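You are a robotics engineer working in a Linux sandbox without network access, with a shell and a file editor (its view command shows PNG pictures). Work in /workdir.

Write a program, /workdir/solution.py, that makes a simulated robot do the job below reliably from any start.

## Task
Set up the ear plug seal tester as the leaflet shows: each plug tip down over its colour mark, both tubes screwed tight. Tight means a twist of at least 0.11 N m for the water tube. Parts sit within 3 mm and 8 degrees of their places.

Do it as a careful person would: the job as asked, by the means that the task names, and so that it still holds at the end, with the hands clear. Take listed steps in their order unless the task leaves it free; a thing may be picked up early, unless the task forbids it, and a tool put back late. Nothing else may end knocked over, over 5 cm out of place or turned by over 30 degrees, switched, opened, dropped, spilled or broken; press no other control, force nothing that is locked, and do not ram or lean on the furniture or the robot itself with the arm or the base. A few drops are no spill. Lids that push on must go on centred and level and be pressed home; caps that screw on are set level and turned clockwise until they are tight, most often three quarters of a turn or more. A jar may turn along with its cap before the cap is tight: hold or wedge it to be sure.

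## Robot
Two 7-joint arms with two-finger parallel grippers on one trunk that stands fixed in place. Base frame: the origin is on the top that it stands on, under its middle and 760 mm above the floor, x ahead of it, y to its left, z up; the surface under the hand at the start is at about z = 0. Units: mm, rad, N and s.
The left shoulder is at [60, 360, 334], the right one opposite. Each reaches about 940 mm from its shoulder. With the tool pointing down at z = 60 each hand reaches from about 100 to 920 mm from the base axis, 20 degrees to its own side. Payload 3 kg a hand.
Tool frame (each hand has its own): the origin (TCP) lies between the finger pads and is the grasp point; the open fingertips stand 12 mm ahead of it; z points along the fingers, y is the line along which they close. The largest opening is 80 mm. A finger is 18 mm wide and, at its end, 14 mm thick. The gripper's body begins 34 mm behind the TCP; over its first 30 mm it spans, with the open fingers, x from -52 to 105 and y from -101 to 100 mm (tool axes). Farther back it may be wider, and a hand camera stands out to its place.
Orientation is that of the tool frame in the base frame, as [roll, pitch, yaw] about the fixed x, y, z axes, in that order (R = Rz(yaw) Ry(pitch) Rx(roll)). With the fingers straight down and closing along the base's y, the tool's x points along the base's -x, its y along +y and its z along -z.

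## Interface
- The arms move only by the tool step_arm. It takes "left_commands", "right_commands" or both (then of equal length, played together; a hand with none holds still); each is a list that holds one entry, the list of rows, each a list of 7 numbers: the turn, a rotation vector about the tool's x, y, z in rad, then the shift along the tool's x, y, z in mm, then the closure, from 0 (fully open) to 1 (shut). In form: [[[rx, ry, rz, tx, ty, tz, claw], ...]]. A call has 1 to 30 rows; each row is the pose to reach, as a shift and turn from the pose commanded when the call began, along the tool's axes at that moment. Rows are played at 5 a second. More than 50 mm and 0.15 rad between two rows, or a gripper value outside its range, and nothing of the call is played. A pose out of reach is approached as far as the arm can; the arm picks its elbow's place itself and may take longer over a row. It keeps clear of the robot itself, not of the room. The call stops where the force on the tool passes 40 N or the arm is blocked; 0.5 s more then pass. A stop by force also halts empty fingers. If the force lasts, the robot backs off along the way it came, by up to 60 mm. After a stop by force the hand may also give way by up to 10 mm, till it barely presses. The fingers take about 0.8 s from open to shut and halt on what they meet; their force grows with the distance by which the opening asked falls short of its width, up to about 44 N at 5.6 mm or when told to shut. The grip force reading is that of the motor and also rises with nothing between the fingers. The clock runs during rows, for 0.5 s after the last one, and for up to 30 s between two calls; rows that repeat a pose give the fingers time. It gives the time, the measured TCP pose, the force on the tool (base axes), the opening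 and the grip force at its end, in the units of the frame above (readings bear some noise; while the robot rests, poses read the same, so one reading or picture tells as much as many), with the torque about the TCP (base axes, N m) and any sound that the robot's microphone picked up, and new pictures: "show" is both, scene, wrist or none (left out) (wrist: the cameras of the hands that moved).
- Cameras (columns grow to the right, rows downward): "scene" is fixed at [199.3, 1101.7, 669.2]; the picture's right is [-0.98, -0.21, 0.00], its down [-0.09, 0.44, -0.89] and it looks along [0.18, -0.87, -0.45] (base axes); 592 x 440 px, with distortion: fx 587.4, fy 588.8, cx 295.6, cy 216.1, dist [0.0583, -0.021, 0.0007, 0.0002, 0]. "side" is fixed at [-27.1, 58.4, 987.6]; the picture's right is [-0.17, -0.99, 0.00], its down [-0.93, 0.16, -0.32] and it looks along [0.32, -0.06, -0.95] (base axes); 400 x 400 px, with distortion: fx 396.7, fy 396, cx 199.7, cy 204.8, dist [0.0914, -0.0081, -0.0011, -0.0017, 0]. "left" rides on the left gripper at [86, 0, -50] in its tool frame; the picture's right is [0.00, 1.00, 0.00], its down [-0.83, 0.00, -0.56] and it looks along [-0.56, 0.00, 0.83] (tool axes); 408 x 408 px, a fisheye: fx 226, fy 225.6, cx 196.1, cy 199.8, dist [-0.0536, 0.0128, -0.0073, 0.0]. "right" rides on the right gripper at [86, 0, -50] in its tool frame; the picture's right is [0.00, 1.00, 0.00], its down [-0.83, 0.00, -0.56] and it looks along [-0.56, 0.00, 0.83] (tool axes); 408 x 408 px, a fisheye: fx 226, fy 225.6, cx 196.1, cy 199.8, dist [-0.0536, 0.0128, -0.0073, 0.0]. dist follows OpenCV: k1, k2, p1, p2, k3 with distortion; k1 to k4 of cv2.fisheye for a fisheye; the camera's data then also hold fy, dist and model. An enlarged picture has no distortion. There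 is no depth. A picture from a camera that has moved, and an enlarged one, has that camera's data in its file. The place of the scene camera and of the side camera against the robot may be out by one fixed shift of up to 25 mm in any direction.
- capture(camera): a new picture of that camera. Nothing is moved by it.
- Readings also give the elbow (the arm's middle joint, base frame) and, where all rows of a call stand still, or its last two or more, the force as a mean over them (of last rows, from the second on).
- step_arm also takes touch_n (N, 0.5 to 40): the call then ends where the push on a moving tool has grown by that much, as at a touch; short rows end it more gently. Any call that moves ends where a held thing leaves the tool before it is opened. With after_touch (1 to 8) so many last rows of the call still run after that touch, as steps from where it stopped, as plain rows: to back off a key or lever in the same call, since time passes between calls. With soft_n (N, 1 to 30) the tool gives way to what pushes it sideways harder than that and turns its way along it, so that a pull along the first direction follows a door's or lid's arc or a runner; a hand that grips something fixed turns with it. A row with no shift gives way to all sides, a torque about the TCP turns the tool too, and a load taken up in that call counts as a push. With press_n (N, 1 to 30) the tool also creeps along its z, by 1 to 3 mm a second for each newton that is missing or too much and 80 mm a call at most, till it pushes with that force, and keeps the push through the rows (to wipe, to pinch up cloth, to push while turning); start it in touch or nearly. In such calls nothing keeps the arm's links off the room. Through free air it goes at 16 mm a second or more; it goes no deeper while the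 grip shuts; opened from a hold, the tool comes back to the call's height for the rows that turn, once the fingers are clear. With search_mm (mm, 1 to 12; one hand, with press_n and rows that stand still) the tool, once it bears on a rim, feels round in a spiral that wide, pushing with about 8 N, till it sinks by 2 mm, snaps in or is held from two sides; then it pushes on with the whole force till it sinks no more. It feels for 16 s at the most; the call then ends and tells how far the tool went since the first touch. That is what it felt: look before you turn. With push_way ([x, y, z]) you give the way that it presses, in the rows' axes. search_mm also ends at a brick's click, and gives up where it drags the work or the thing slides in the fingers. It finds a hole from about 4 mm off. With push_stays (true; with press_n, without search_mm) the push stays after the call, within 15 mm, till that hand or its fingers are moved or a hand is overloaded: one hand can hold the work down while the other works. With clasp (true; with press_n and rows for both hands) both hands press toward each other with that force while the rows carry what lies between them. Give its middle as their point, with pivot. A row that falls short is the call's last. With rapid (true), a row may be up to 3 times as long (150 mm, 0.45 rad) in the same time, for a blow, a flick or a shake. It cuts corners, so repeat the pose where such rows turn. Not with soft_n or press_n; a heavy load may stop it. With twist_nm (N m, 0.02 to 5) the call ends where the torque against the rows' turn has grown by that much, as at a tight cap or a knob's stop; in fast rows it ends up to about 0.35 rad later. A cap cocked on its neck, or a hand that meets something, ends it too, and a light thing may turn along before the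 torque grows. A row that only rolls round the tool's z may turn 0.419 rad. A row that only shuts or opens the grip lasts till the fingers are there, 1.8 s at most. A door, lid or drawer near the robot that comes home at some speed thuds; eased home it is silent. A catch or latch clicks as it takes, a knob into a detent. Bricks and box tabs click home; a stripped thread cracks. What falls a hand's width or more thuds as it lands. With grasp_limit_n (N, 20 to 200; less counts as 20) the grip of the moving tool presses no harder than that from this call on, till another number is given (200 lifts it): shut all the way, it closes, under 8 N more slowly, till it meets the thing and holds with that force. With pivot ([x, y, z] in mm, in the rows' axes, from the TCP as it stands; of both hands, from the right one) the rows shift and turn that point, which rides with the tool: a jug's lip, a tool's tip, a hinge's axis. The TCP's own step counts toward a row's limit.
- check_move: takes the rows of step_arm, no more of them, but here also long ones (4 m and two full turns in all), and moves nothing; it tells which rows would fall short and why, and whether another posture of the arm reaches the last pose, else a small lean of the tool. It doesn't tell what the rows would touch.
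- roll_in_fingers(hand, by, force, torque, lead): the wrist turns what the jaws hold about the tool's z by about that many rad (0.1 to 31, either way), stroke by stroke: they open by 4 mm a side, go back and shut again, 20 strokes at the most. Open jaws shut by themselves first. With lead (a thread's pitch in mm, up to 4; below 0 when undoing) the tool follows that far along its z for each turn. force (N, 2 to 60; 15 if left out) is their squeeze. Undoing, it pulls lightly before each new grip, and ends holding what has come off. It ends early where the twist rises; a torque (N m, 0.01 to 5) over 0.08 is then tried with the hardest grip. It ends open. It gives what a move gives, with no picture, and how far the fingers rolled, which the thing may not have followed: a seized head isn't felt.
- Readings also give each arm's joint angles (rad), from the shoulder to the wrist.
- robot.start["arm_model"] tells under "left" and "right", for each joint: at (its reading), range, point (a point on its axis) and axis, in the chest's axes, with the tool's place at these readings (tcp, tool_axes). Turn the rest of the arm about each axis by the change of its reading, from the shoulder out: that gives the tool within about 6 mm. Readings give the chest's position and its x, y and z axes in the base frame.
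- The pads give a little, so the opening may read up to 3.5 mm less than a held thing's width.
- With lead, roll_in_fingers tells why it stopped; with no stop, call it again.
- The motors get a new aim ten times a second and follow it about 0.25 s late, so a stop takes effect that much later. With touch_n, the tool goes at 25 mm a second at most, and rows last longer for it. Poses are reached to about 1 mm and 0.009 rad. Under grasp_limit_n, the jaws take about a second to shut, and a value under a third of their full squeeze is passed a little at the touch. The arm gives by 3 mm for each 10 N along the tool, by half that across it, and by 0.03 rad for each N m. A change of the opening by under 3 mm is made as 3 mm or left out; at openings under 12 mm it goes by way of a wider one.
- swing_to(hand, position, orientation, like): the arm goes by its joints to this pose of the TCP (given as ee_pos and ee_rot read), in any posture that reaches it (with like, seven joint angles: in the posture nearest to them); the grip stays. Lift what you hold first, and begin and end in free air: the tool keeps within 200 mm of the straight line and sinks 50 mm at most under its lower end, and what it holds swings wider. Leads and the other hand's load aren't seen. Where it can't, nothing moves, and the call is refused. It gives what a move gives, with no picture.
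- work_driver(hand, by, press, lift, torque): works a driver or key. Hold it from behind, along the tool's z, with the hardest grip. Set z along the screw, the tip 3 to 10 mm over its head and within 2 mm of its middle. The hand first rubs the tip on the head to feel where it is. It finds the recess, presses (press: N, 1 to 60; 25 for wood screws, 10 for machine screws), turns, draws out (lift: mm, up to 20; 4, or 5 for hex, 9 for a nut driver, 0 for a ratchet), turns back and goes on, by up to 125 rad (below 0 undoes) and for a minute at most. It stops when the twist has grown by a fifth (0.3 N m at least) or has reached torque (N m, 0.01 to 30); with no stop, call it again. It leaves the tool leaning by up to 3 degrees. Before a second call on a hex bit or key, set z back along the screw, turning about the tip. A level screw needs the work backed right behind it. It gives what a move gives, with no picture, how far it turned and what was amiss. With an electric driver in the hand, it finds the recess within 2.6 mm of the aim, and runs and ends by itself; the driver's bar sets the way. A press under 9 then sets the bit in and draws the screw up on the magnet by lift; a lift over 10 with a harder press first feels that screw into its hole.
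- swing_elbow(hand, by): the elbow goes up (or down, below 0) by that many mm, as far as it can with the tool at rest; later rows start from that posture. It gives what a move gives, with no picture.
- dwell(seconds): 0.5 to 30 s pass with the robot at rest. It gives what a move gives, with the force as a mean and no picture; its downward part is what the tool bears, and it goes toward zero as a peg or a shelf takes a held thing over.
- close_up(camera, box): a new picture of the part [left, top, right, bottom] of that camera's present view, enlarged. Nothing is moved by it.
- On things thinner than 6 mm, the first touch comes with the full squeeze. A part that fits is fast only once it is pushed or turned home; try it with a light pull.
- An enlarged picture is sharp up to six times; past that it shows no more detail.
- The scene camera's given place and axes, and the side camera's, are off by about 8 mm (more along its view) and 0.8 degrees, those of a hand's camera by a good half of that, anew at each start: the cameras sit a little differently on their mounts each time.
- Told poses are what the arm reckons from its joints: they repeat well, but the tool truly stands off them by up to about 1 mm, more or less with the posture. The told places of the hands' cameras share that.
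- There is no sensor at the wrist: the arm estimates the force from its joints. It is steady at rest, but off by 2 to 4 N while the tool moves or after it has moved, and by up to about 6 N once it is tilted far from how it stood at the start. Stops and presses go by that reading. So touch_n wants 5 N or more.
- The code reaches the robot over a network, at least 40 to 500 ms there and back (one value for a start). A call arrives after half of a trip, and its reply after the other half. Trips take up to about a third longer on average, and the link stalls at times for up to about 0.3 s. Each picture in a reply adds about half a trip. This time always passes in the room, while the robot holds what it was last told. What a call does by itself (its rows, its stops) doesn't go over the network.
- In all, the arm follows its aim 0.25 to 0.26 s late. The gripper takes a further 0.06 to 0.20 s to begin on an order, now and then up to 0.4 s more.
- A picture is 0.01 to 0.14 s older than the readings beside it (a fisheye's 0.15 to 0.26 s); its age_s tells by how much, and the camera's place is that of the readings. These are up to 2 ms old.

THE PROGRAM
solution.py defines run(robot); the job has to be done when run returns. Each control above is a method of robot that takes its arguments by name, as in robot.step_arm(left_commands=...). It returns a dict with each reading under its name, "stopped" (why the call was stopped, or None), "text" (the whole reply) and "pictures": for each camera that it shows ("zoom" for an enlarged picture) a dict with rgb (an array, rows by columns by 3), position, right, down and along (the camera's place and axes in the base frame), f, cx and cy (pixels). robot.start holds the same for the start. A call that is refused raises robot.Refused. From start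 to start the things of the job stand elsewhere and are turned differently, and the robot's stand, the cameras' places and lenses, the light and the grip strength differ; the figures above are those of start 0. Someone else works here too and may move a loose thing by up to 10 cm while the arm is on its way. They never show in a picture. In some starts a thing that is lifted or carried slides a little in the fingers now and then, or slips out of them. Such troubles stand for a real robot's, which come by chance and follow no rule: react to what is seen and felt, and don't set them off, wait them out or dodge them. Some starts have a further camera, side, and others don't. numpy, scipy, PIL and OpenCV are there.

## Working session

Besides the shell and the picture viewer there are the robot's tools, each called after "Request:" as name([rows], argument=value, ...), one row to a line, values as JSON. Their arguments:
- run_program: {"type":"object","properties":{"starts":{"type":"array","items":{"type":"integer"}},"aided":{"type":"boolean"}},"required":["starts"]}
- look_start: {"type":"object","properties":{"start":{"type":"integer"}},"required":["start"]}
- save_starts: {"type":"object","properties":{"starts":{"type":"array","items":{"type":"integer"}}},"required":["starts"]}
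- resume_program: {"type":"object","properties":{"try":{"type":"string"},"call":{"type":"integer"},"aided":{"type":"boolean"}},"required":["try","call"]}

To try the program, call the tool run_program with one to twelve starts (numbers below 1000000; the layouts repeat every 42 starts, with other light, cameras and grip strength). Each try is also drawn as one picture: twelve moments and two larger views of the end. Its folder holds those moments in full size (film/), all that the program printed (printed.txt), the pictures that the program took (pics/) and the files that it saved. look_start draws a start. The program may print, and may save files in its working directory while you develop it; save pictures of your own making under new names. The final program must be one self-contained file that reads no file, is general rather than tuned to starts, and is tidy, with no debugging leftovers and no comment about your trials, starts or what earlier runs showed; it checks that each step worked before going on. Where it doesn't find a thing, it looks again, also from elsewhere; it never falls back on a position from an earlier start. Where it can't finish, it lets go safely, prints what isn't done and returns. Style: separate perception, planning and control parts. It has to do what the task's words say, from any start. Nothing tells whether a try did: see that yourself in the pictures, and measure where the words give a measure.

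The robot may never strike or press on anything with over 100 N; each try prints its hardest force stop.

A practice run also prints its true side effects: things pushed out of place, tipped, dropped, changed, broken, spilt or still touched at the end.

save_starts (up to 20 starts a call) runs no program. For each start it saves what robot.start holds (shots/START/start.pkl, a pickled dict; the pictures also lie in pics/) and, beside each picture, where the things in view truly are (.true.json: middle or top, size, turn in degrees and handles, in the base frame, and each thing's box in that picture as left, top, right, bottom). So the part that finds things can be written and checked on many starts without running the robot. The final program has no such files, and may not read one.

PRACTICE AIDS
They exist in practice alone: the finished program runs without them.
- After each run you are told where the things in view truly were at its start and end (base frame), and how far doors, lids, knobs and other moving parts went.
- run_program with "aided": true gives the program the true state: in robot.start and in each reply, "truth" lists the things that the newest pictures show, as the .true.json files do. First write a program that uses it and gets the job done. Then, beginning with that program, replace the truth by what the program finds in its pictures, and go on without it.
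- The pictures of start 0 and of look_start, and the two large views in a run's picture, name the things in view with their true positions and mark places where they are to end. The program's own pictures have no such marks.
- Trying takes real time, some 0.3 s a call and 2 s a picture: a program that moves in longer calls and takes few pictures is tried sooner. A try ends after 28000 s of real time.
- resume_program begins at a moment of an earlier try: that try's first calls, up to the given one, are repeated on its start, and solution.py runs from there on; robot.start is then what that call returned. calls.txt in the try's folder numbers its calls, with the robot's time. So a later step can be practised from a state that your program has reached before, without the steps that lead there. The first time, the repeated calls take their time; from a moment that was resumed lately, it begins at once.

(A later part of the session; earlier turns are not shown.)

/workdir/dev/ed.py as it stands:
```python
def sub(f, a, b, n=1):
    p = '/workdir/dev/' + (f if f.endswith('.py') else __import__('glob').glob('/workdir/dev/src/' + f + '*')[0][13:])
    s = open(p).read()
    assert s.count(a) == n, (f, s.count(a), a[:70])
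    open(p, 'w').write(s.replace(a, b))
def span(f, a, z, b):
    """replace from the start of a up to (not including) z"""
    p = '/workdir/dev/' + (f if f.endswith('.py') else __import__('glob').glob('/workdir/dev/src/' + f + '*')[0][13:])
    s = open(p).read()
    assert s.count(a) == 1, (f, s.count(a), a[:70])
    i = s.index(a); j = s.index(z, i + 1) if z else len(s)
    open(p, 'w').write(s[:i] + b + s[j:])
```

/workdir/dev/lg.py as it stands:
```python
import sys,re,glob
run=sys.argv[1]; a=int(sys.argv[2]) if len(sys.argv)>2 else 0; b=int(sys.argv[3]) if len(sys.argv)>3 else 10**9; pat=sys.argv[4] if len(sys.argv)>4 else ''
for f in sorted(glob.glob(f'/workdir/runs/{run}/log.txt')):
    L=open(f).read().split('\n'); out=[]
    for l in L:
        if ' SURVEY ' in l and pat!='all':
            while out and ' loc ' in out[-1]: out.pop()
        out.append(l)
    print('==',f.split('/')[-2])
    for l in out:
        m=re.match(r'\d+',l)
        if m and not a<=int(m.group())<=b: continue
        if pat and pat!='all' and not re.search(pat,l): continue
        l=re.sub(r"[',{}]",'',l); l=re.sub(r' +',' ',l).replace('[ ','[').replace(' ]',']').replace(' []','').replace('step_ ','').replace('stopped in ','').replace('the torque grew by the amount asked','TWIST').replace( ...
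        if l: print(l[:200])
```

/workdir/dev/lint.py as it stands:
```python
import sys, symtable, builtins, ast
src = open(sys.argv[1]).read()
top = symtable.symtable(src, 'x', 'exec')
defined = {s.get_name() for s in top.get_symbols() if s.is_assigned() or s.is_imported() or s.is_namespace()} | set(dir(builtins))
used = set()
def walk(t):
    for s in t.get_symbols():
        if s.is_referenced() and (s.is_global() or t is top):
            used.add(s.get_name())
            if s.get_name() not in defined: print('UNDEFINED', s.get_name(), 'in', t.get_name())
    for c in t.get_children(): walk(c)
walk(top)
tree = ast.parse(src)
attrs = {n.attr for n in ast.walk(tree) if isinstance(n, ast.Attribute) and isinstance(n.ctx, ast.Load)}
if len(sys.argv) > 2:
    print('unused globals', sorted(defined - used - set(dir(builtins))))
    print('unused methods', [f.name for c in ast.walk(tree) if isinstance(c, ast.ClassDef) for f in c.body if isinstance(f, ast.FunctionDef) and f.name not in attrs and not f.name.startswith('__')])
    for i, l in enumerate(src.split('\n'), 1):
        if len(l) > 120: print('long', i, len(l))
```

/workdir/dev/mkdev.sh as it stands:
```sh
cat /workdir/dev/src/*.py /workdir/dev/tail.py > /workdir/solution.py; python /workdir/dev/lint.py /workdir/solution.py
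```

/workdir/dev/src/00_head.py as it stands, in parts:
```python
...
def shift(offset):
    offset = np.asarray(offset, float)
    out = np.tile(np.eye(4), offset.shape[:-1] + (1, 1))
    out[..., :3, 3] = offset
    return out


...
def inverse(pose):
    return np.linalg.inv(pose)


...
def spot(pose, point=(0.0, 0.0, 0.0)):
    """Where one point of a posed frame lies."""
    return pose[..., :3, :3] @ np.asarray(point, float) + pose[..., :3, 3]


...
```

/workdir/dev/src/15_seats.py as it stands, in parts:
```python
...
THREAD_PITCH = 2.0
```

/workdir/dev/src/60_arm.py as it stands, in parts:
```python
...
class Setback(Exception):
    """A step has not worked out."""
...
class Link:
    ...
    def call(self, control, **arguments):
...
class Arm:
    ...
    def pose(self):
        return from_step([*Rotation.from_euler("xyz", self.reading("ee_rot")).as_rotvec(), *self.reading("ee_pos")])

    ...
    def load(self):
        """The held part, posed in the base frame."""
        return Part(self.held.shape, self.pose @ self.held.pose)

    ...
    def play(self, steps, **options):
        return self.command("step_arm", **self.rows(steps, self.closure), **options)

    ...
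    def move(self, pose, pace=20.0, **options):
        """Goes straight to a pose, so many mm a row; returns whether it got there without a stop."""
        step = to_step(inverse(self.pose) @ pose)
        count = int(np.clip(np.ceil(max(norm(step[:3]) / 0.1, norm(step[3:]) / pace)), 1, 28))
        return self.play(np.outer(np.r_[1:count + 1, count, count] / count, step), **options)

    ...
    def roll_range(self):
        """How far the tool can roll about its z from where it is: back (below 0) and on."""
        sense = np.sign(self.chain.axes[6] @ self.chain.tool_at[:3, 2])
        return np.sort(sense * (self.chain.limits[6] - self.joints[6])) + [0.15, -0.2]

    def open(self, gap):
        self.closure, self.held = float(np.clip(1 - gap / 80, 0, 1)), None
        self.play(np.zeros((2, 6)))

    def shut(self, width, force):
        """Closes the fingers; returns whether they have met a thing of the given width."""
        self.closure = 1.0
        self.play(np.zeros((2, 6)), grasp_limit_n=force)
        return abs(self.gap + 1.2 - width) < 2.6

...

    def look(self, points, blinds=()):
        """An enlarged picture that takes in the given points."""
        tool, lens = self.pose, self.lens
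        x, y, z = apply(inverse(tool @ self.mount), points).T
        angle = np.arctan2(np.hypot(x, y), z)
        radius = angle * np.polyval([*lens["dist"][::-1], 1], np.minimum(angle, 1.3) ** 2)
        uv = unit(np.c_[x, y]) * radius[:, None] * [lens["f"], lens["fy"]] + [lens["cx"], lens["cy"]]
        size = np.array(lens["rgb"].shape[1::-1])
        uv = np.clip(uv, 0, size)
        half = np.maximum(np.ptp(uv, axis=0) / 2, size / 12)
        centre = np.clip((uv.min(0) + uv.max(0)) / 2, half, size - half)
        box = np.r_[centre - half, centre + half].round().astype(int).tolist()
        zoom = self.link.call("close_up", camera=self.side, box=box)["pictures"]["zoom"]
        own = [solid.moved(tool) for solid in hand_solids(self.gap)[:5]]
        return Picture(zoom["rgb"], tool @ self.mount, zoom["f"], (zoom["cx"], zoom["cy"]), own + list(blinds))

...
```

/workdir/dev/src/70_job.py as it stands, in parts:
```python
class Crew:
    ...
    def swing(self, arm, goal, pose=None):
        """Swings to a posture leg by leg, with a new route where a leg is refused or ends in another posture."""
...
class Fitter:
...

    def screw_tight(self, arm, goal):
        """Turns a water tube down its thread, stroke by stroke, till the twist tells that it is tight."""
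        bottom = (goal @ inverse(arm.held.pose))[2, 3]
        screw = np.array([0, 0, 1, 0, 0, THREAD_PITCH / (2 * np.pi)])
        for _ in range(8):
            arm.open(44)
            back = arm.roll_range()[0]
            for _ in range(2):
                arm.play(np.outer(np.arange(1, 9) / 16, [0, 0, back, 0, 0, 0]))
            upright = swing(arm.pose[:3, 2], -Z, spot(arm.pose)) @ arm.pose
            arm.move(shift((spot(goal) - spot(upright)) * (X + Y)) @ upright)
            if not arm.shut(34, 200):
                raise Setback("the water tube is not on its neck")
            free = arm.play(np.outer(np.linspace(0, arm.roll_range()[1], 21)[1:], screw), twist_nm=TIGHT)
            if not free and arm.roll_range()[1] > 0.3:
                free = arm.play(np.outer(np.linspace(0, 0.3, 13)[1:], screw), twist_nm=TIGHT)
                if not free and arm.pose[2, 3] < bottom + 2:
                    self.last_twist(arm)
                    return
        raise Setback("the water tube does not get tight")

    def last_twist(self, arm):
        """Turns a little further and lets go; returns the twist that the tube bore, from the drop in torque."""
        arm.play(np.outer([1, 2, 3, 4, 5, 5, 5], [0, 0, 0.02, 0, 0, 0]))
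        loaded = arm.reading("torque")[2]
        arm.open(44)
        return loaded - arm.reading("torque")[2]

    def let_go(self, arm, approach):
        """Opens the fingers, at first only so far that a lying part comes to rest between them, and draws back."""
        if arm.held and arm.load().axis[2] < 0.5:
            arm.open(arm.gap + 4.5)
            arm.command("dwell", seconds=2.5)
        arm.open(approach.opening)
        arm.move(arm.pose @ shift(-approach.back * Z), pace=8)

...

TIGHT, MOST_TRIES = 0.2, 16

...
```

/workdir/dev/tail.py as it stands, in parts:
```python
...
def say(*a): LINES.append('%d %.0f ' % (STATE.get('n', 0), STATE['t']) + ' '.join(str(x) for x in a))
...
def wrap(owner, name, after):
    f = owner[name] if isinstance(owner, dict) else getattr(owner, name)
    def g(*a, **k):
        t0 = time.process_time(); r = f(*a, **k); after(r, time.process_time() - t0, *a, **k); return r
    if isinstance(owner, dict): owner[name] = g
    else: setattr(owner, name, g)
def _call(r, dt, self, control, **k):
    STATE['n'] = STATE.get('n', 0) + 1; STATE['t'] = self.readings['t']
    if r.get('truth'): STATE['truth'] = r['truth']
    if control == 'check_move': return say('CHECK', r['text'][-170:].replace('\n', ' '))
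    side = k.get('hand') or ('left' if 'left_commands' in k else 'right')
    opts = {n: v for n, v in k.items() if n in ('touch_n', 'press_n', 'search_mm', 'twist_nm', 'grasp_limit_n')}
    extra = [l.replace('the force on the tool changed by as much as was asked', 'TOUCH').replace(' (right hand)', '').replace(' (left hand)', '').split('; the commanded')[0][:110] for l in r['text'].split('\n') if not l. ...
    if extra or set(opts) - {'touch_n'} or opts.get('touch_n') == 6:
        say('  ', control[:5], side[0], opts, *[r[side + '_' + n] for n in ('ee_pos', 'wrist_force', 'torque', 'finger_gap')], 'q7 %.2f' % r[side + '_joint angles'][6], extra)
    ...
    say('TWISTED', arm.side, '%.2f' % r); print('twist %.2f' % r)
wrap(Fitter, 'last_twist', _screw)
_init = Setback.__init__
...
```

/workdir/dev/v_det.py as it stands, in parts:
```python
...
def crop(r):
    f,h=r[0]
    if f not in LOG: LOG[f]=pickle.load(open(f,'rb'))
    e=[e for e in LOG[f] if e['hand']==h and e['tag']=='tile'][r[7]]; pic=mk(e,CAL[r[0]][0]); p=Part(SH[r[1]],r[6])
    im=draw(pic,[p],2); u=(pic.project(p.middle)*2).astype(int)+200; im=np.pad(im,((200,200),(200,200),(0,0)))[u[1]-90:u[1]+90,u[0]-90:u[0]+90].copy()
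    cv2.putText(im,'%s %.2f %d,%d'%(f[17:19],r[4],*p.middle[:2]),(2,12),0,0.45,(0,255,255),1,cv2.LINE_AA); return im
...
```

```bash
cd /workdir/dev && export OMP_NUM_THREADS=1 && cat ../runs/009_start1/printed.txt | cut -c1-420 | tail -8; cat ../runs/010_start1/printed.txt | cut -c1-300 | tail -40; python lg.py '019_start[19][02]*' 0 9999 'twist_nm|TWIST' | cut -c1-140;  python lg.py '018*' 0 9999 'twist_nm|TWIST' | cut -c1-140
```

```text
[([297.0, -34.0, 151.0], 21.0, 0), ([308.0, -297.0, 46.0], 110.0, 0)]
GO insert t=103.1 stopped in row 18 (right hand): the force on the tool changed by as much as was asked; the commanded pose now lies on the row's line, as far along as the tool got p=[297.3 -33.6 144.2] err=[ -1.6   0.   -1.6  -0.5  -0.2 -11.2] F=[-0.9  1.1  1.6] T=[ 0.13 -0.05  0.  ] gap=33.2 gf=36.7 ["stopped in row 18 (right hand): the force on the tool changed by as much as was asked; the commanded pose now lies 
[([297.0, -34.0, 120.0], 21.0, 0), ([308.0, -297.0, 46.0], 110.0, 0)]
t=132.7 None p=[297.  -33.9 142.2] err=[ 0.  0. -0. -0.  0.  0.] F=[-0.1  1.  -1.2] T=[-0.1   0.06  0.06] gap=51.5 gf=0.0 ['fingers rolled: 6.301', 'strokes: 4'] [([297.0, -34.0, 118.0], 20.0, 0), ([308.0, -297.0, 46.0], 110.0, 0)]
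t=163.1 None p=[296.1 -34.5 139.9] err=[ 0. -0.  0. -0.  0.  0.] F=[-1.   0.7  1.1] T=[ 0.03 -0.09  0.1 ] gap=51.5 gf=0.0 ['fingers rolled: 6.301', 'strokes: 4'] [([297.0, -34.0, 116.0], 18.0, 0), ([308.0, -297.0, 46.0], 110.0, 0)]
t=201.6 the twist at the wrist rose to the torque asked for p=[296.5 -35.4 137.7] err=[ 0.  0. -0.  0.  0.  0.] F=[-1.2 -0.2  0.2] T=[ 0.14 -0.13 -0.06] gap=51.8 gf=0.0 ['fingers rolled: 5.655', 'strokes: 5', 'stopped: the twist at the wrist rose to the torque asked for'] [([297.0, -34.0, 114.0], 24.0, 0), ([308.0, -297.0, 46.0], 110.0, 0)]
GO up t=203.1 None p=[295.9 -35.4 197.6] err=[ 1.  -0.  -0.   0.2  0.6  0.1] F=[-0.2  0.6 -1.4] T=[-0.04 -0.03 -0.03] gap=32.0 gf=37.2 []
[([297.0, -34.0, 153.0], 24.0, 0), ([308.0, -297.0, 46.0], 110.0, 0)] [([294.0, 0.0, 47.0], -90.0, 0)] [([296.0, 0.0, 116.0], -90.0, 0)]
[[200, -217, 15, 132, 0], [298, -34, 95, 49, 0]]
GO step t=85.4 p=[297.5 -33.6 110.6] e=[-0.6 -0.2 -3.6] F=[-2.7 -1.6  8.9] T=[-0.06 -0.15  0.01] gap=4.5 gf=19.5 []
[[200, -217, 15, 132, 0], [298, -34, 95, 49, 0]]
GO step t=86.8 p=[297.5 -33.3 110.4] e=[-0.9 -0.1 -5.4] F=[-1.7 -1.2 15.9] T=[-0.05 -0.15 -0.01] gap=4.5 gf=19.4 []
[[200, -217, 15, 132, 0], [298, -33, 95, 49, 1]]
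GO step t=88.2 p=[297.7 -33.2 110.4] e=[-1.  -0.2 -7.4] F=[-2.1 -2.3 18.7] T=[-0.04 -0.13 -0.01] gap=4.5 gf=18.8 []
[[200, -217, 15, 132, 0], [298, -33, 95, 49, 1]]
GO step t=89.5 p=[298.2 -32.8 109.5] e=[-1.6 -0.4 -8.5] F=[-2.3 -3.1 22.9] T=[-0.02 -0.06 -0.02] gap=4.5 gf=19.2 []
[[200, -217, 15, 132, 0], [298, -33, 95, 49, 1]]
GO open t=91.6 p=[298.1 -32.8 109.6] e=[ 0.   0.1 -0.1] F=[0.  0.3 1.6] T=[ 0.14 -0.07  0.15] gap=23.5 gf=0.1 []
GO up t=92.6 p=[296.6 -33.9 161.1] e=[1.8 0.8 8.4] F=[ 0.   0.4 -0.3] T=[ 0.08 -0.03 -0.01] gap=23.5 gf=0.1 []
[[200, -217, 15, 132, 0], [298, -33, 95, 49, 0]]
GO grip water tube t=98.3 p=[ 331.7 -145.7   70. ] e=[-0.   0.4  0. ] F=[-0.4  0.7  1.2] T=[ 0.02 -0.04 -0.04] gap=33.0 gf=37.8 []
GO lift t=99.5 p=[ 331.7 -145.7  160.5] e=[-0.   0.4 -0.5] F=[ 0.8  0.9 -0.9] T=[-0.11  0.12 -0.01] gap=33.0 gf=36.7 []
[[332, -146, 137, 6, 0], [308, -297, 46, 110, 0]]
[[332, -146, 137, 6, 0], [308, -297, 46, 110, 0]]
GO over t=102.6 p=[296.9 -34.3 179.8] e=[ 0.3 -0.1  0.2] F=[-0.4  1.4  0.1] T=[ 0.01 -0.02  0.03] gap=33.0 gf=37.1 []
[[297, -34, 156, 21, 0], [308, -297, 46, 110, 0]]
GO insert t=107.2 p=[296.8 -34.5 143.7] e=[ 0.5 -0.1 -9.7] F=[-0.7  1.2  2.1] T=[-0.08 -0.02  0.15] gap=33.0 gf=37.3 ['stopped in row 20 (right hand): the force on the tool changed by as much as was asked; the']
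[[297, -34, 120, 21, 0], [308, -297, 46, 110, 0]]
[-3.53  2.19]
GO shut t=113.0 p=[296.7 -33.8 143.3] e=[ 0.6 -0.3  0.4] F=[-1.7  1.   0.7] T=[-0.01 -0.15  0.12] gap=33.2 gf=37.0 []
TURN t=116.4 p=[296.6 -34.3 141.7] e=[-0.  0.  0.] F=[-1.2  2.7  0. ] T=[-0.15 -0.2   0.06] gap=33.2 gf=37.0 [] [[297, -35, 119, 77, 0], [308, -297, 46, 110, 0]] [ 0.67 -0.05  0.28  2.72  0.02  0.47  1.81]
[-5.46  0.26]
GO shut t=123.4 p=[296.6 -33.9 141.7] e=[ 0.4 -0.1 -0. ] F=[0.4 0.  1.1] T=[ 0.02 -0.02  0.02] gap=33.5 gf=36.6 []
TURN t=126.8 p=[296.8 -34.2 140.2] e=[ 0. -0.  0.] F=[-0.6  1.4 -0.1] T=[-0.03  0.03  0.08] gap=33.5 gf=36.6 [] [[297, -35, 117, 132, 0], [308, -297, 46, 110, 0]] [ 0.58 -0.05  0.37  2.72  0.03  0.47  1.82]
[-5.47  0.25]
GO shut t=133.5 p=[297.3 -33.7 139.9] e=[0.6 0.3 0.3] F=[-1.2  0.8 -0.5] T=[-0.04 -0.13  0.04] gap=33.5 gf=37.0 []
TURN t=136.9 p=[296.9 -34.1 138.4] e=[ 0.  0. -0.] F=[-1.3  1.   0.8] T=[-0.04 -0.16  0.04] gap=33.5 gf=37.6 [] [[297, -34, 115, -173, 0], [308, -297, 46, 110, 0]] [ 0.52 -0.04  0.43  2.72  0.04  0.47  1.82]
[-5.45  0.27]
GO shut t=143.2 p=[296.9 -33.6 138.5] e=[ 0.5 -0.2 -0.1] F=[-0.6  0.6  0.6] T=[ 0.12 -0.13 -0.02] gap=33.2 gf=37.0 []
TURN t=146.3 p=[297.2 -33.9 137.7] e=[0. 0. 0.] F=[-0.6  2.3 -0.4] T=[-0.15 -0.02 -0.01] gap=33.5 gf=37.0 ['stopped in row 9 (right hand): the torque grew by the amount asked; the commanded pose is '] [[297, -34, 114, 29, 0], [308, -297, 46, 110, 0]] [ 0.57 -0.04  0.38  2.72  0.03  0.46 -0.6 ]
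t=158.4 p=[296.9 -34.  137.4] e=[ 0. -0.  0.] F=[ 0.8 -0.3  0.1] T=[0.14 0.14 0.02] gap=51.5 gf=0.1 ['fingers rolled: 0.035', 'strokes: 2', 'stopped: the twist at the wrist rose to the torque asked for'] [[297, -34, 114, 19, 0], [308, -297, 46, 110, 0]]
t=172.0 p=[296.7 -33.9 137.4] e=[-0. -0.  0.] F=[-1.5  0.2  1.6] T=[ 0.16 -0.16  0.03] gap=51.5 gf=0.0 ['fingers rolled: 0.192', 'strokes: 2', 'stopped: the twist at the wrist rose to the torque asked for'] [[297, -34, 114, 20, 0], [308, -297, 46, 110, 0]]
GO up t=172.9 p=[296.4 -33.7 197.2] e=[0.  0.4 0.2] F=[-0.7  1.2 -0.1] T=[ 0.01 -0.16 -0.04] gap=51.5 gf=0.1 []
[[297, -34, 114, 20, 0], [308, -297, 46, 110, 0]] [[296, 0, 47, -93, 0]] [[299, 0, 77, -93, 0]]
GO grip drip cup t=184.4 p=[302.2 328.7  45.8] e=[0.2 0.3 0.2] F=[ 0.8 -0.9  1. ] T=[0.2  0.   0.09] gap=35.5 gf=17.6 []
GO lift t=185.7 p=[302.1 329.4 136.4] e=[ 0.1 -0.4 -0.4] F=[ 1.7 -0.5 -0.1] T=[ 0.03  0.15 -0.07] gap=35.5 gf=17.4 []
[[302, 329, 120, -4, 0], [240, 287, 29, 158, 0]]
[[302, 330, 120, -4, 0], [240, 287, 29, 158, 0]]
== 019_start108
388 603 l twist_nm: 0.2 [297.0 83.1 142.5] [0.0 -0.7 1.6] [0.12 -0.04 0.24] 32.9 q7 -3.28
394 616 l twist_nm: 0.2 [296.9 83.5 140.6] [-0.9 0.0 1.9] [0.13 -0.03 0.09] 32.5 q7 -3.29
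400 633 l twist_nm: 0.2 [297.2 83.3 139.1] [-0.6 -0.3 2.4] [0.04 0.01 0.12] 32.5 q7 -3.30
406 644 l twist_nm: 0.2 [297.6 83.5 138.1] [-3.4 -0.9 2.7] [0.17 -0.09 -0.05] 33.6 q7 -1.36 [row 14: TWIST]
407 646 l twist_nm: 0.2 [297.8 83.5 138.1] [-1.1 0.9 0.8] [-0.05 0.02 0.03] 33.6 q7 -1.43 [row 4: TWIST]
409 649 TWISTED left 0.60
538 837 r twist_nm: 0.2 [296.4 15.9 142.4] [0.3 -0.1 -0.4] [-0.1 0.0 0.02] 33.6 q7 1.88
544 851 r twist_nm: 0.2 [296.2 15.7 139.9] [0.6 -0.7 0.5] [0.1 -0.07 0.05] 33.2 q7 1.88
550 864 r twist_nm: 0.2 [296.4 16.1 138.3] [0.1 -1.1 -1.7] [0.29 -0.05 0.19] 32.5 q7 1.86
556 876 r twist_nm: 0.2 [296.2 16.4 137.8] [0.2 -0.2 -0.3] [0.12 -0.03 0.06] 32.5 q7 -0.77 [row 12: TWIST]
557 879 r twist_nm: 0.2 [295.3 16.5 137.9] [0.0 0.2 -1.3] [0.17 -0.09 0.06] 32.5 q7 -0.66 [row 5: TWIST]
559 882 TWISTED right 0.33
== 019_start120
== 019_start121
== 019_start128
== 019_start129
1117 1350 l twist_nm: 0.2 [297.3 34.2 142.4] [1.9 2.4 0.1] [-0.18 0.02 -0.05] 33.3 q7 -1.42 [row 14: TWIST]
1118 1352 l twist_nm: 0.2 [297.4 34.0 142.2] [0.1 1.9 1.0] [-0.33 -0.18 -0.1] 33.3 q7 -1.71
1124 1368 l twist_nm: 0.2 [296.4 33.4 140.7] [0.2 1.0 -0.5] [0.04 -0.02 -0.15] 33.3 q7 -3.33 [row 20: TWIST]
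1130 1382 l twist_nm: 0.2 [297.0 33.6 139.2] [2.9 2.4 0.5] [-0.28 0.23 -0.16] 33.3 q7 -3.42
1136 1395 l twist_nm: 0.2 [297.2 34.0 138.0] [-1.3 4.2 1.3] [-0.26 -0.17 -0.29] 33.3 q7 -2.75 [row 19: TWIST]
1137 1396 l twist_nm: 0.2 [297.3 34.0 138.0] [0.5 1.4 -0.8] [-0.16 0.05 -0.15] 33.3 q7 -2.79 [row 3: TWIST]
1139 1400 TWISTED left 0.63
1173 1455 l twist_nm: 0.2 [296.3 -34.9 141.4] [-0.1 1.1 -0.9] [-0.09 -0.2 -0.41] 32.5 q7 -3.39
1179 1467 l twist_nm: 0.2 [295.8 -33.7 140.9] [0.6 3.4 1.6] [-0.18 -0.22 -0.2] 33.0 q7 -0.30 [row 9: TWIST]
1180 1470 l twist_nm: 0.2 [296.1 -33.6 140.8] [0.5 2.0 1.2] [-0.05 -0.22 -0.27] 33.0 q7 -0.60
1186 1485 l twist_nm: 0.2 [295.8 -34.9 138.7] [0.4 2.2 0.8] [-0.42 0.04 -0.09] 32.5 q7 -3.40
1192 1498 l twist_nm: 0.2 [296.4 -35.3 137.6] [0.8 2.4 -0.3] [-0.27 0.03 -0.25] 33.0 q7 -2.07 [row 17: TWIST]
1193 1502 l twist_nm: 0.2 [296.3 -35.1 137.4] [-0.3 1.4 1.8] [-0.23 -0.16 -0.19] 33.0 q7 -2.37
1199 1512 l twist_nm: 0.2 [295.9 -34.5 137.3] [1.2 1.5 0.6] [-0.18 -0.14 -0.32] 33.3 q7 0.56 [row 6: TWIST]
1200 1514 l twist_nm: 0.2 [295.6 -34.5 137.3] [0.9 1.9 -0.9] [-0.3 -0.14 -0.26] 33.3 q7 0.50 [row 4: TWIST]
1202 1517 TWISTED left 0.18
== 019_start90
455 684 l twist_nm: 0.2 [297.1 33.3 152.7] [-1.5 -1.0 0.5] [-0.12 -0.35 0.01] 33.0 q7 -3.42
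461 697 l twist_nm: 0.2 [297.3 33.3 151.0] [-1.7 -2.6 1.8] [0.17 -0.24 0.18] 32.6 q7 -1.92 [row 15: TWIST]
462 700 l twist_nm: 0.2 [297.6 33.4 151.0] [0.0 -1.0 0.4] [-0.04 -0.13 0.07] 32.6 q7 -2.23
468 710 l twist_nm: 0.2 [297.5 33.0 150.8] [0.3 -1.9 2.5] [0.07 -0.04 0.14] 32.6 q7 1.22 [row 4: TWIST]
469 713 l twist_nm: 0.2 [297.4 33.3 150.7] [1.3 -1.1 -0.1] [0.09 -0.08 0.16] 32.6 q7 0.92
475 728 l twist_nm: 0.2 [297.5 32.8 148.8] [0.2 -1.5 0.3] [0.22 -0.21 0.12] 33.0 q7 -3.42
481 739 l twist_nm: 0.2 [297.8 33.0 148.7] [-0.1 -2.1 0.9] [0.13 0.08 0.19] 32.6 q7 0.70 [row 5: TWIST]
482 742 l twist_nm: 0.2 [298.0 33.0 148.7] [-0.3 -1.1 0.1] [0.05 -0.02 0.08] 32.6 q7 0.40
488 751 l twist_nm: 0.2 [298.0 33.5 148.4] [-1.1 -0.2 -1.0] [-0.15 -0.08 0.15] 32.6 q7 1.41 [row 4: TWIST]
489 755 l twist_nm: 0.2 [297.7 33.4 148.2] [-0.9 -0.9 0.5] [0.09 -0.04 0.02] 32.6 q7 1.12
495 765 l twist_nm: 0.2 [297.2 33.1 147.5] [0.8 -0.5 -0.2] [0.11 0.04 -0.1] 33.4 q7 1.32 [row 4: TWIST]
496 767 l twist_nm: 0.2 [297.6 33.1 147.5] [1.1 -0.6 -1.1] [0.08 -0.05 0.0] 33.4 q7 1.25 [row 4: TWIST]
498 770 TWISTED left 0.33
537 840 l twist_nm: 0.2 [296.5 -34.5 142.1] [-2.4 0.6 -0.2] [-0.08 -0.2 0.11] 33.4 q7 -3.41
543 854 l twist_nm: 0.2 [296.8 -34.8 140.0] [0.1 -0.5 0.9] [0.02 -0.15 0.18] 33.7 q7 -3.40
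549 867 l twist_nm: 0.2 [296.5 -35.3 138.5] [0.2 -3.0 -2.3] [0.24 -0.25 0.16] 33.2 q7 -3.39
555 879 l twist_nm: 0.2 [296.9 -34.4 138.5] [-1.0 0.6 -1.0] [-0.09 -0.17 0.24] 33.0 q7 -0.29 [row 9: TWIST]
556 882 l twist_nm: 0.2 [297.0 -34.4 138.4] [-0.2 0.7 -0.3] [-0.06 -0.37 0.12] 33.0 q7 -0.58
562 892 l twist_nm: 0.2 [296.3 -34.5 138.7] [-0.1 1.4 1.6] [-0.27 -0.08 -0.1] 32.6 q7 1.43 [row 4: TWIST]
563 893 l twist_nm: 0.2 [296.6 -34.4 138.7] [0.5 0.5 -0.2] [0.0 -0.2 -0.03] 32.6 q7 1.40 [row 3: TWIST]
565 896 TWISTED left 0.17
== 019_start92
== 018_start117
486 776 l twist_nm: 0.2 [296.6 33.4 141.3] [0.6 2.6 -1.3] [-0.19 0.04 -0.03] 33.3 q7 -3.44
492 790 l twist_nm: 0.2 [296.1 32.6 139.7] [0.4 0.8 -1.2] [-0.03 0.14 0.0] 33.3 q7 -3.44
498 807 l twist_nm: 0.2 [296.7 33.7 138.0] [-0.9 0.8 -0.7] [-0.09 0.09 -0.03] 32.5 q7 -3.43
504 819 l twist_nm: 0.2 [296.7 33.2 137.2] [-1.1 -0.2 -0.2] [0.03 0.09 -0.06] 33.0 q7 -0.77 [row 11: TWIST]
505 822 l twist_nm: 0.2 [296.8 33.2 137.2] [-0.3 0.5 -0.2] [-0.04 -0.01 -0.06] 32.8 q7 -0.89 [row 7: TWIST]
588 983 r twist_nm: 0.2 [297.6 -34.8 140.7] [-2.6 1.0 0.8] [-0.04 -0.26 -0.35] 33.3 q7 1.85
594 998 r twist_nm: 0.2 [297.5 -35.2 138.9] [-2.2 3.0 -0.1] [0.09 0.06 -0.26] 33.3 q7 1.86
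600 1014 r twist_nm: 0.2 [297.7 -35.1 137.3] [-1.8 0.6 -0.5] [-0.02 -0.26 -0.36] 32.8 q7 1.20 [row 18: TWIST]
601 1018 r twist_nm: 0.2 [297.3 -35.0 137.2] [0.7 2.1 1.2] [-0.17 0.08 -0.21] 32.8 q7 1.50
607 1032 r twist_nm: 0.2 [297.1 -35.2 136.3] [-1.5 1.2 0.5] [-0.2 -0.25 -0.4] 33.3 q7 -0.43 [row 13: TWIST]
608 1033 r twist_nm: 0.2 [297.2 -35.3 136.2] [-0.5 1.2 1.0] [-0.01 -0.19 -0.32] 33.3 q7 -0.40 [row 3: TWIST]
== 018_start86
== 018_start88
506 668 l twist_nm: 0.2 [297.3 33.5 142.5] [0.8 0.2 0.2] [0.16 0.03 0.03] 33.7 q7 -3.43
512 682 l twist_nm: 0.2 [297.1 33.6 140.6] [-0.2 -0.4 0.6] [0.28 -0.21 -0.07] 33.0 q7 -3.43
518 696 l twist_nm: 0.2 [297.2 33.4 139.5] [-0.6 -1.7 0.3] [0.27 -0.26 0.06] 33.0 q7 -3.43
524 708 l twist_nm: 0.2 [297.8 34.0 139.3] [-1.2 0.3 0.8] [0.28 0.07 -0.01] 33.7 q7 -1.09 [row 13: TWIST]
525 711 l twist_nm: 0.2 [298.1 33.8 139.3] [-0.4 0.4 0.6] [0.13 -0.11 0.06] 33.7 q7 -1.18 [row 5: TWIST]
559 764 l twist_nm: 0.2 [296.2 -34.7 141.5] [-1.0 -0.4 0.2] [0.29 -0.19 0.05] 33.0 q7 -3.40
565 775 l twist_nm: 0.2 [296.0 -34.5 141.2] [0.5 0.0 0.6] [0.29 -0.05 0.06] 33.4 q7 0.85 [row 5: TWIST]
566 778 l twist_nm: 0.2 [296.0 -34.2 141.1] [-0.3 0.3 -0.7] [0.08 -0.19 0.09] 33.4 q7 0.56
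572 792 l twist_nm: 0.2 [296.7 -34.7 139.4] [0.0 -0.6 1.0] [0.47 -0.08 -0.06] 32.6 q7 -3.37
578 805 l twist_nm: 0.2 [296.5 -34.7 137.6] [0.1 0.3 1.2] [0.13 0.01 0.06] 32.8 q7 -3.37
584 816 l twist_nm: 0.2 [297.2 -34.7 137.2] [0.8 -1.6 1.1] [0.41 -0.17 -0.07] 32.8 q7 0.43 [row 7: TWIST]
585 817 l twist_nm: 0.2 [297.2 -34.7 137.1] [-0.9 -1.7 -0.9] [0.37 -0.16 0.12] 32.8 q7 0.37 [row 4: TWIST]
== 018_start95
419 601 l twist_nm: 0.2 [298.7 83.2 143.6] [-3.0 0.3 0.6] [-0.07 -0.49 0.1] 33.7 q7 1.28 [row 3: TWIST]
420 603 l twist_nm: 0.2 [298.6 83.2 143.6] [-2.4 2.0 3.6] [-0.31 -0.14 0.33] 33.7 q7 1.22 [row 4: TWIST]
426 618 l twist_nm: 0.2 [297.9 83.2 142.2] [-2.8 1.6 2.7] [-0.23 -0.08 0.03] 33.0 q7 -3.27
432 630 l twist_nm: 0.2 [298.0 83.0 140.4] [-1.5 1.0 0.8] [-0.03 -0.07 0.08] 33.0 q7 -3.29
438 645 l twist_nm: 0.2 [297.9 83.7 138.5] [-3.3 2.2 2.8] [-0.29 0.02 0.12] 33.3 q7 -3.30
444 656 l twist_nm: 0.2 [298.1 82.5 137.8] [-2.7 3.6 1.8] [-0.24 -0.27 -0.04] 33.7 q7 -0.68 [row 11: TWIST]
445 657 l twist_nm: 0.2 [298.8 82.7 138.1] [-2.3 2.3 3.2] [-0.31 -0.32 0.22] 33.7 q7 -0.70 [row 2: TWIST]
```

```bash
cd /workdir/dev && export OMP_NUM_THREADS=1 && ls ../runs/019_start90; cat > t_tw.py <<'E'
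import pickle,sys,glob
for f in sorted(glob.glob('/workdir/runs/%s/log.pkl'%sys.argv[1])):
    L=pickle.load(open(f,'rb')); print(f); last=None
    for e in L:
        T=[(t['name'][:9],[round(x) for x in t['centre']],round(t['yaw'])) for t in e['truth'] if (t['name']=='water tube' and t['centre'][2]>105 and abs(t['centre'][0]-290)<60 and t['tilt']<5 and abs(t['centre'][1]-20)<70) ]
        if not T: continue
        C=[round(t['yaw']) for t in e['truth'] if t['name'] in('model ear canal','tester deck','tester stand')]
        if (T,C)!=last: print(e['call'],T,C)
        last=(T,C)
E
python t_tw.py '019_start90'; python t_tw.py '019_start129';python t_tw.py '019_start108'; python t_tw.py '019_start112'
```

```text
calls.txt
film
film.png
log.pkl
log.txt
pics
printed.txt
solution.py
sw.pkl
/workdir/runs/019_start90/log.pkl
440 [('water tub', [299, 34, 171], -133)] [-90, 113, 105, -90]
444 [('water tub', [298, 35, 158], -133)] [-90, 113, 105, -90]
501 [('water tub', [297, 34, 114], -133)] [-90, 113, 105, -90]
511 [('water tub', [297, 34, 114], -133)] [-90, 113, 105]
522 [('water tub', [297, 34, 114], -133), ('water tub', [296, -35, 182], 111)] [-90, 113, 105, -90]
526 [('water tub', [297, 34, 114], -133), ('water tub', [297, -34, 158], 111)] [-90, 113, 105, -90]
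568 [('water tub', [298, 34, 114], -133), ('water tub', [297, -34, 114], 118)] [-91, 114, 102, -90]
/workdir/runs/019_start129/log.pkl
1102 [('water tub', [297, 34, 183], 48)] [90, 98, 143, -90]
1106 [('water tub', [297, 34, 158], 48)] [90, 98, 143, -90]
1142 [('water tub', [299, 33, 114], 46)] [88, 95, 142, -92]
1147 [('water tub', [299, 33, 114], 46)] [88, 95, 142]
1158 [('water tub', [299, 33, 114], 46), ('water tub', [297, -34, 183], -177)] [88, 95, 142, -92]
1162 [('water tub', [299, 33, 114], 46), ('water tub', [296, -35, 157], -177)] [88, 95, 142, -92]
1205 [('water tub', [299, 33, 114], 46), ('water tub', [296, -35, 114], -177)] [88, 96, 143, -92]
/workdir/runs/019_start108/log.pkl
373 [('water tub', [297, 83, 182], -20)] [90, 12, -113, -90]
377 [('water tub', [296, 84, 157], -20)] [90, 12, -113, -90]
412 [('water tub', [297, 84, 114], -21)] [89, 11, -114, -91]
487 [('water tub', [297, 84, 114], -21)] [89, 11, -114]
499 [('water tub', [297, 84, 114], -21)] [89, 11, -114, -91]
523 [('water tub', [297, 84, 114], -21), ('water tub', [296, 15, 182], 20)] [89, 11, -114, -91]
527 [('water tub', [297, 84, 114], -21), ('water tub', [297, 16, 157], 20)] [89, 11, -114, -91]
562 [('water tub', [297, 84, 114], -21), ('water tub', [295, 16, 114], 19)] [88, 11, -114, -91]
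/workdir/runs/019_start112/log.pkl
600 [('water tub', [297, 34, 181], 64)] [90, -114, -11, -90]
604 [('water tub', [298, 33, 158], 64)] [90, -114, -11, -90]
647 [('water tub', [297, 36, 114], 58)] [84, -118, -17, -95]
652 [('water tub', [297, 36, 114], 58)] [84, -118, -17]
663 [('water tub', [297, 36, 114], 58), ('water tub', [290, -32, 182], -170)] [84, -118, -17, -95]
667 [('water tub', [297, 36, 114], 58), ('water tub', [291, -33, 157], -170)] [84, -118, -17, -95]
702 [('water tub', [299, 35, 114], 56), ('water tub', [290, -32, 114], -172)] [82, -119, -17, -97]
```

```bash
cd /workdir/dev && ls ../runs/019_start112/film | tail -5; python -c "
from PIL import Image
im=Image.open('../runs/019_start112/film.png'); print(im.size); w,h=im.size; im.crop((0,int(h*0.55),w,h)).save('../tmp/a.png')"
```

```text
07_467s.png
08_606s.png
09_709s.png
10_832s.png
11_930s.png
(1280, 1000)
```

View /workdir/tmp/a.png

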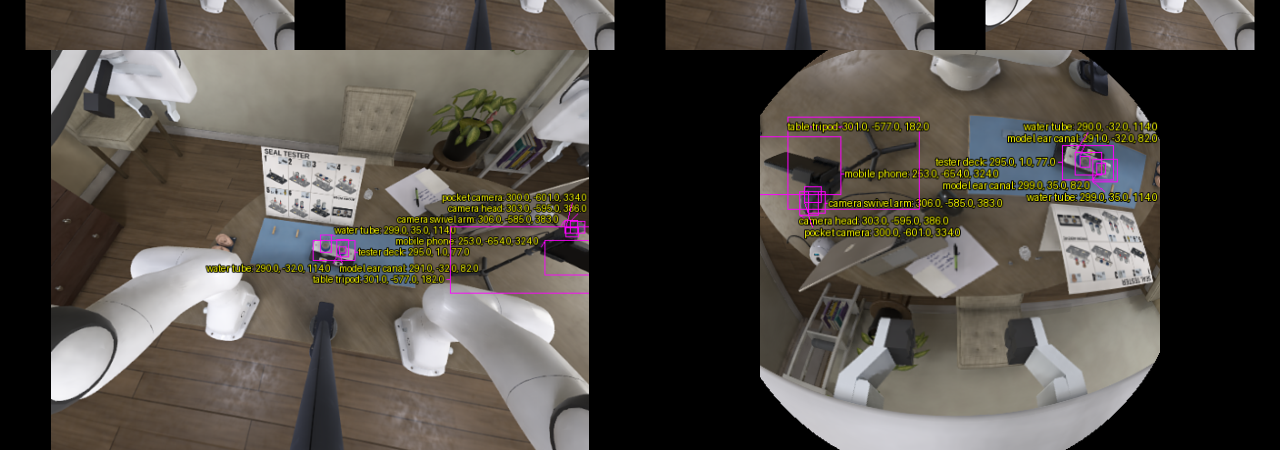

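```bash
cd /workdir/dev && export OMP_NUM_THREADS=1 && cat ed.py | head -20 && python - <<'E'
from ed import *
span('70', '    def screw_tight', '    def let_go', '''    def screw_tight(self, arm, goal):
        """Turns a water tube down its thread, stroke by stroke, till the twist tells that it is tight."""
        bottom = (goal @ inverse(arm.held.pose))[2, 3]
        screw = np.array([0, 0, 1, 0, 0, THREAD_PITCH / (2 * np.pi)])
        for _ in range(12):
            arm.open(44)
            back = arm.roll_range()[0]
            for _ in range(2):
                arm.play(np.outer(np.arange(1, 9) / 16, [0, 0, back, 0, 0, 0]))
            upright = swing(arm.pose[:3, 2], -Z, spot(arm.pose)) @ arm.pose
            arm.move(shift((spot(goal) - spot(upright)) * (X + Y)) @ upright)
            if not arm.shut(34, 200):
                raise Setback("the water tube is not on its neck")
            for _ in range(4):
                stroke = np.outer(np.linspace(0, arm.roll_range()[1] - 0.3, 31)[1:], screw)
                if stroke[-1, 2] < 0.3 or arm.play(stroke, twist_nm=SNUG):
                    break
                snug = not arm.play(np.outer(np.linspace(0, 0.3, 13)[1:], screw), twist_nm=SNUG)
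                if snug and arm.pose[2, 3] < bottom + 2:
                    if any(self.proof_twist(arm) > TIGHT for _ in range(3)):
                        return
                    break
        raise Setback("the water tube does not get tight")

    def proof_twist(self, arm):
        """Turns the tube a little further and lets go; returns the twist that it bore, from the drop in torque."""
        if arm.closure < 1:
            arm.play([[0, 0, -0.1, 0, 0, 0]])
            arm.shut(34, 200)
        arm.play(np.outer([1, 2, 3, 4, 4, 4], [0, 0, 0.02, 0, 0, 0]))
        loaded = arm.twist()
        arm.open(44)
        return loaded - arm.twist()

''')
sub('70', 'TIGHT, MOST_TRIES = 0.2, 16', 'SNUG, TIGHT, MOST_TRIES = 0.2, 0.25, 16')
sub('60', '''    def look(self, points''', '''    def twist(self):
        """The torque on the resting tool about the vertical, as the mean of a few readings."""
        return np.mean([self.link.call("dwell", seconds=0.5)[f"{self.side}_torque"][2] for _ in range(3)])

    def look(self, points''')
sub('tail.py', "wrap(Fitter, 'last_twist', _screw)", "wrap(Fitter, 'proof_twist', _screw)")
sub('tail.py', "    side = k.get('hand')", "    if control == 'dwell' and k['seconds'] == 0.5: return say('DWELL', r['left_torque'], r['right_torque'])\n    side = k.get('hand')")
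E
sh mkdev.sh
```

```text
def sub(f, a, b, n=1):
    p = '/workdir/dev/' + (f if f.endswith('.py') else __import__('glob').glob('/workdir/dev/src/' + f + '*')[0][13:])
    s = open(p).read()
    assert s.count(a) == n, (f, s.count(a), a[:70])
    open(p, 'w').write(s.replace(a, b))
def span(f, a, z, b):
    """replace from the start of a up to (not including) z"""
    p = '/workdir/dev/' + (f if f.endswith('.py') else __import__('glob').glob('/workdir/dev/src/' + f + '*')[0][13:])
    s = open(p).read()
    assert s.count(a) == 1, (f, s.count(a), a[:70])
    i = s.index(a); j = s.index(z, i + 1) if z else len(s)
    open(p, 'w').write(s[:i] + b + s[j:])
```

```bash
cd /workdir/dev && export OMP_NUM_THREADS=1 && python - <<'E'
from ed import *
span('70', '''            for _ in range(4):
                stroke =''', '''        raise Setback("the water tube does not get tight")''', '''            stroke = np.outer(np.linspace(0, arm.roll_range()[1] - 0.3, 31)[1:], screw)
            creep = np.outer(np.linspace(0, 0.25, 13)[1:], screw)
            snug = not arm.play(stroke, twist_nm=SNUG) and not arm.play(creep, twist_nm=SNUG)
            if snug and arm.pose[2, 3] < bottom + 2 and any(self.proof_twist(arm) > TIGHT for _ in range(3)):
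                return
''')
E
sh mkdev.sh
```

```text
(no output)
```

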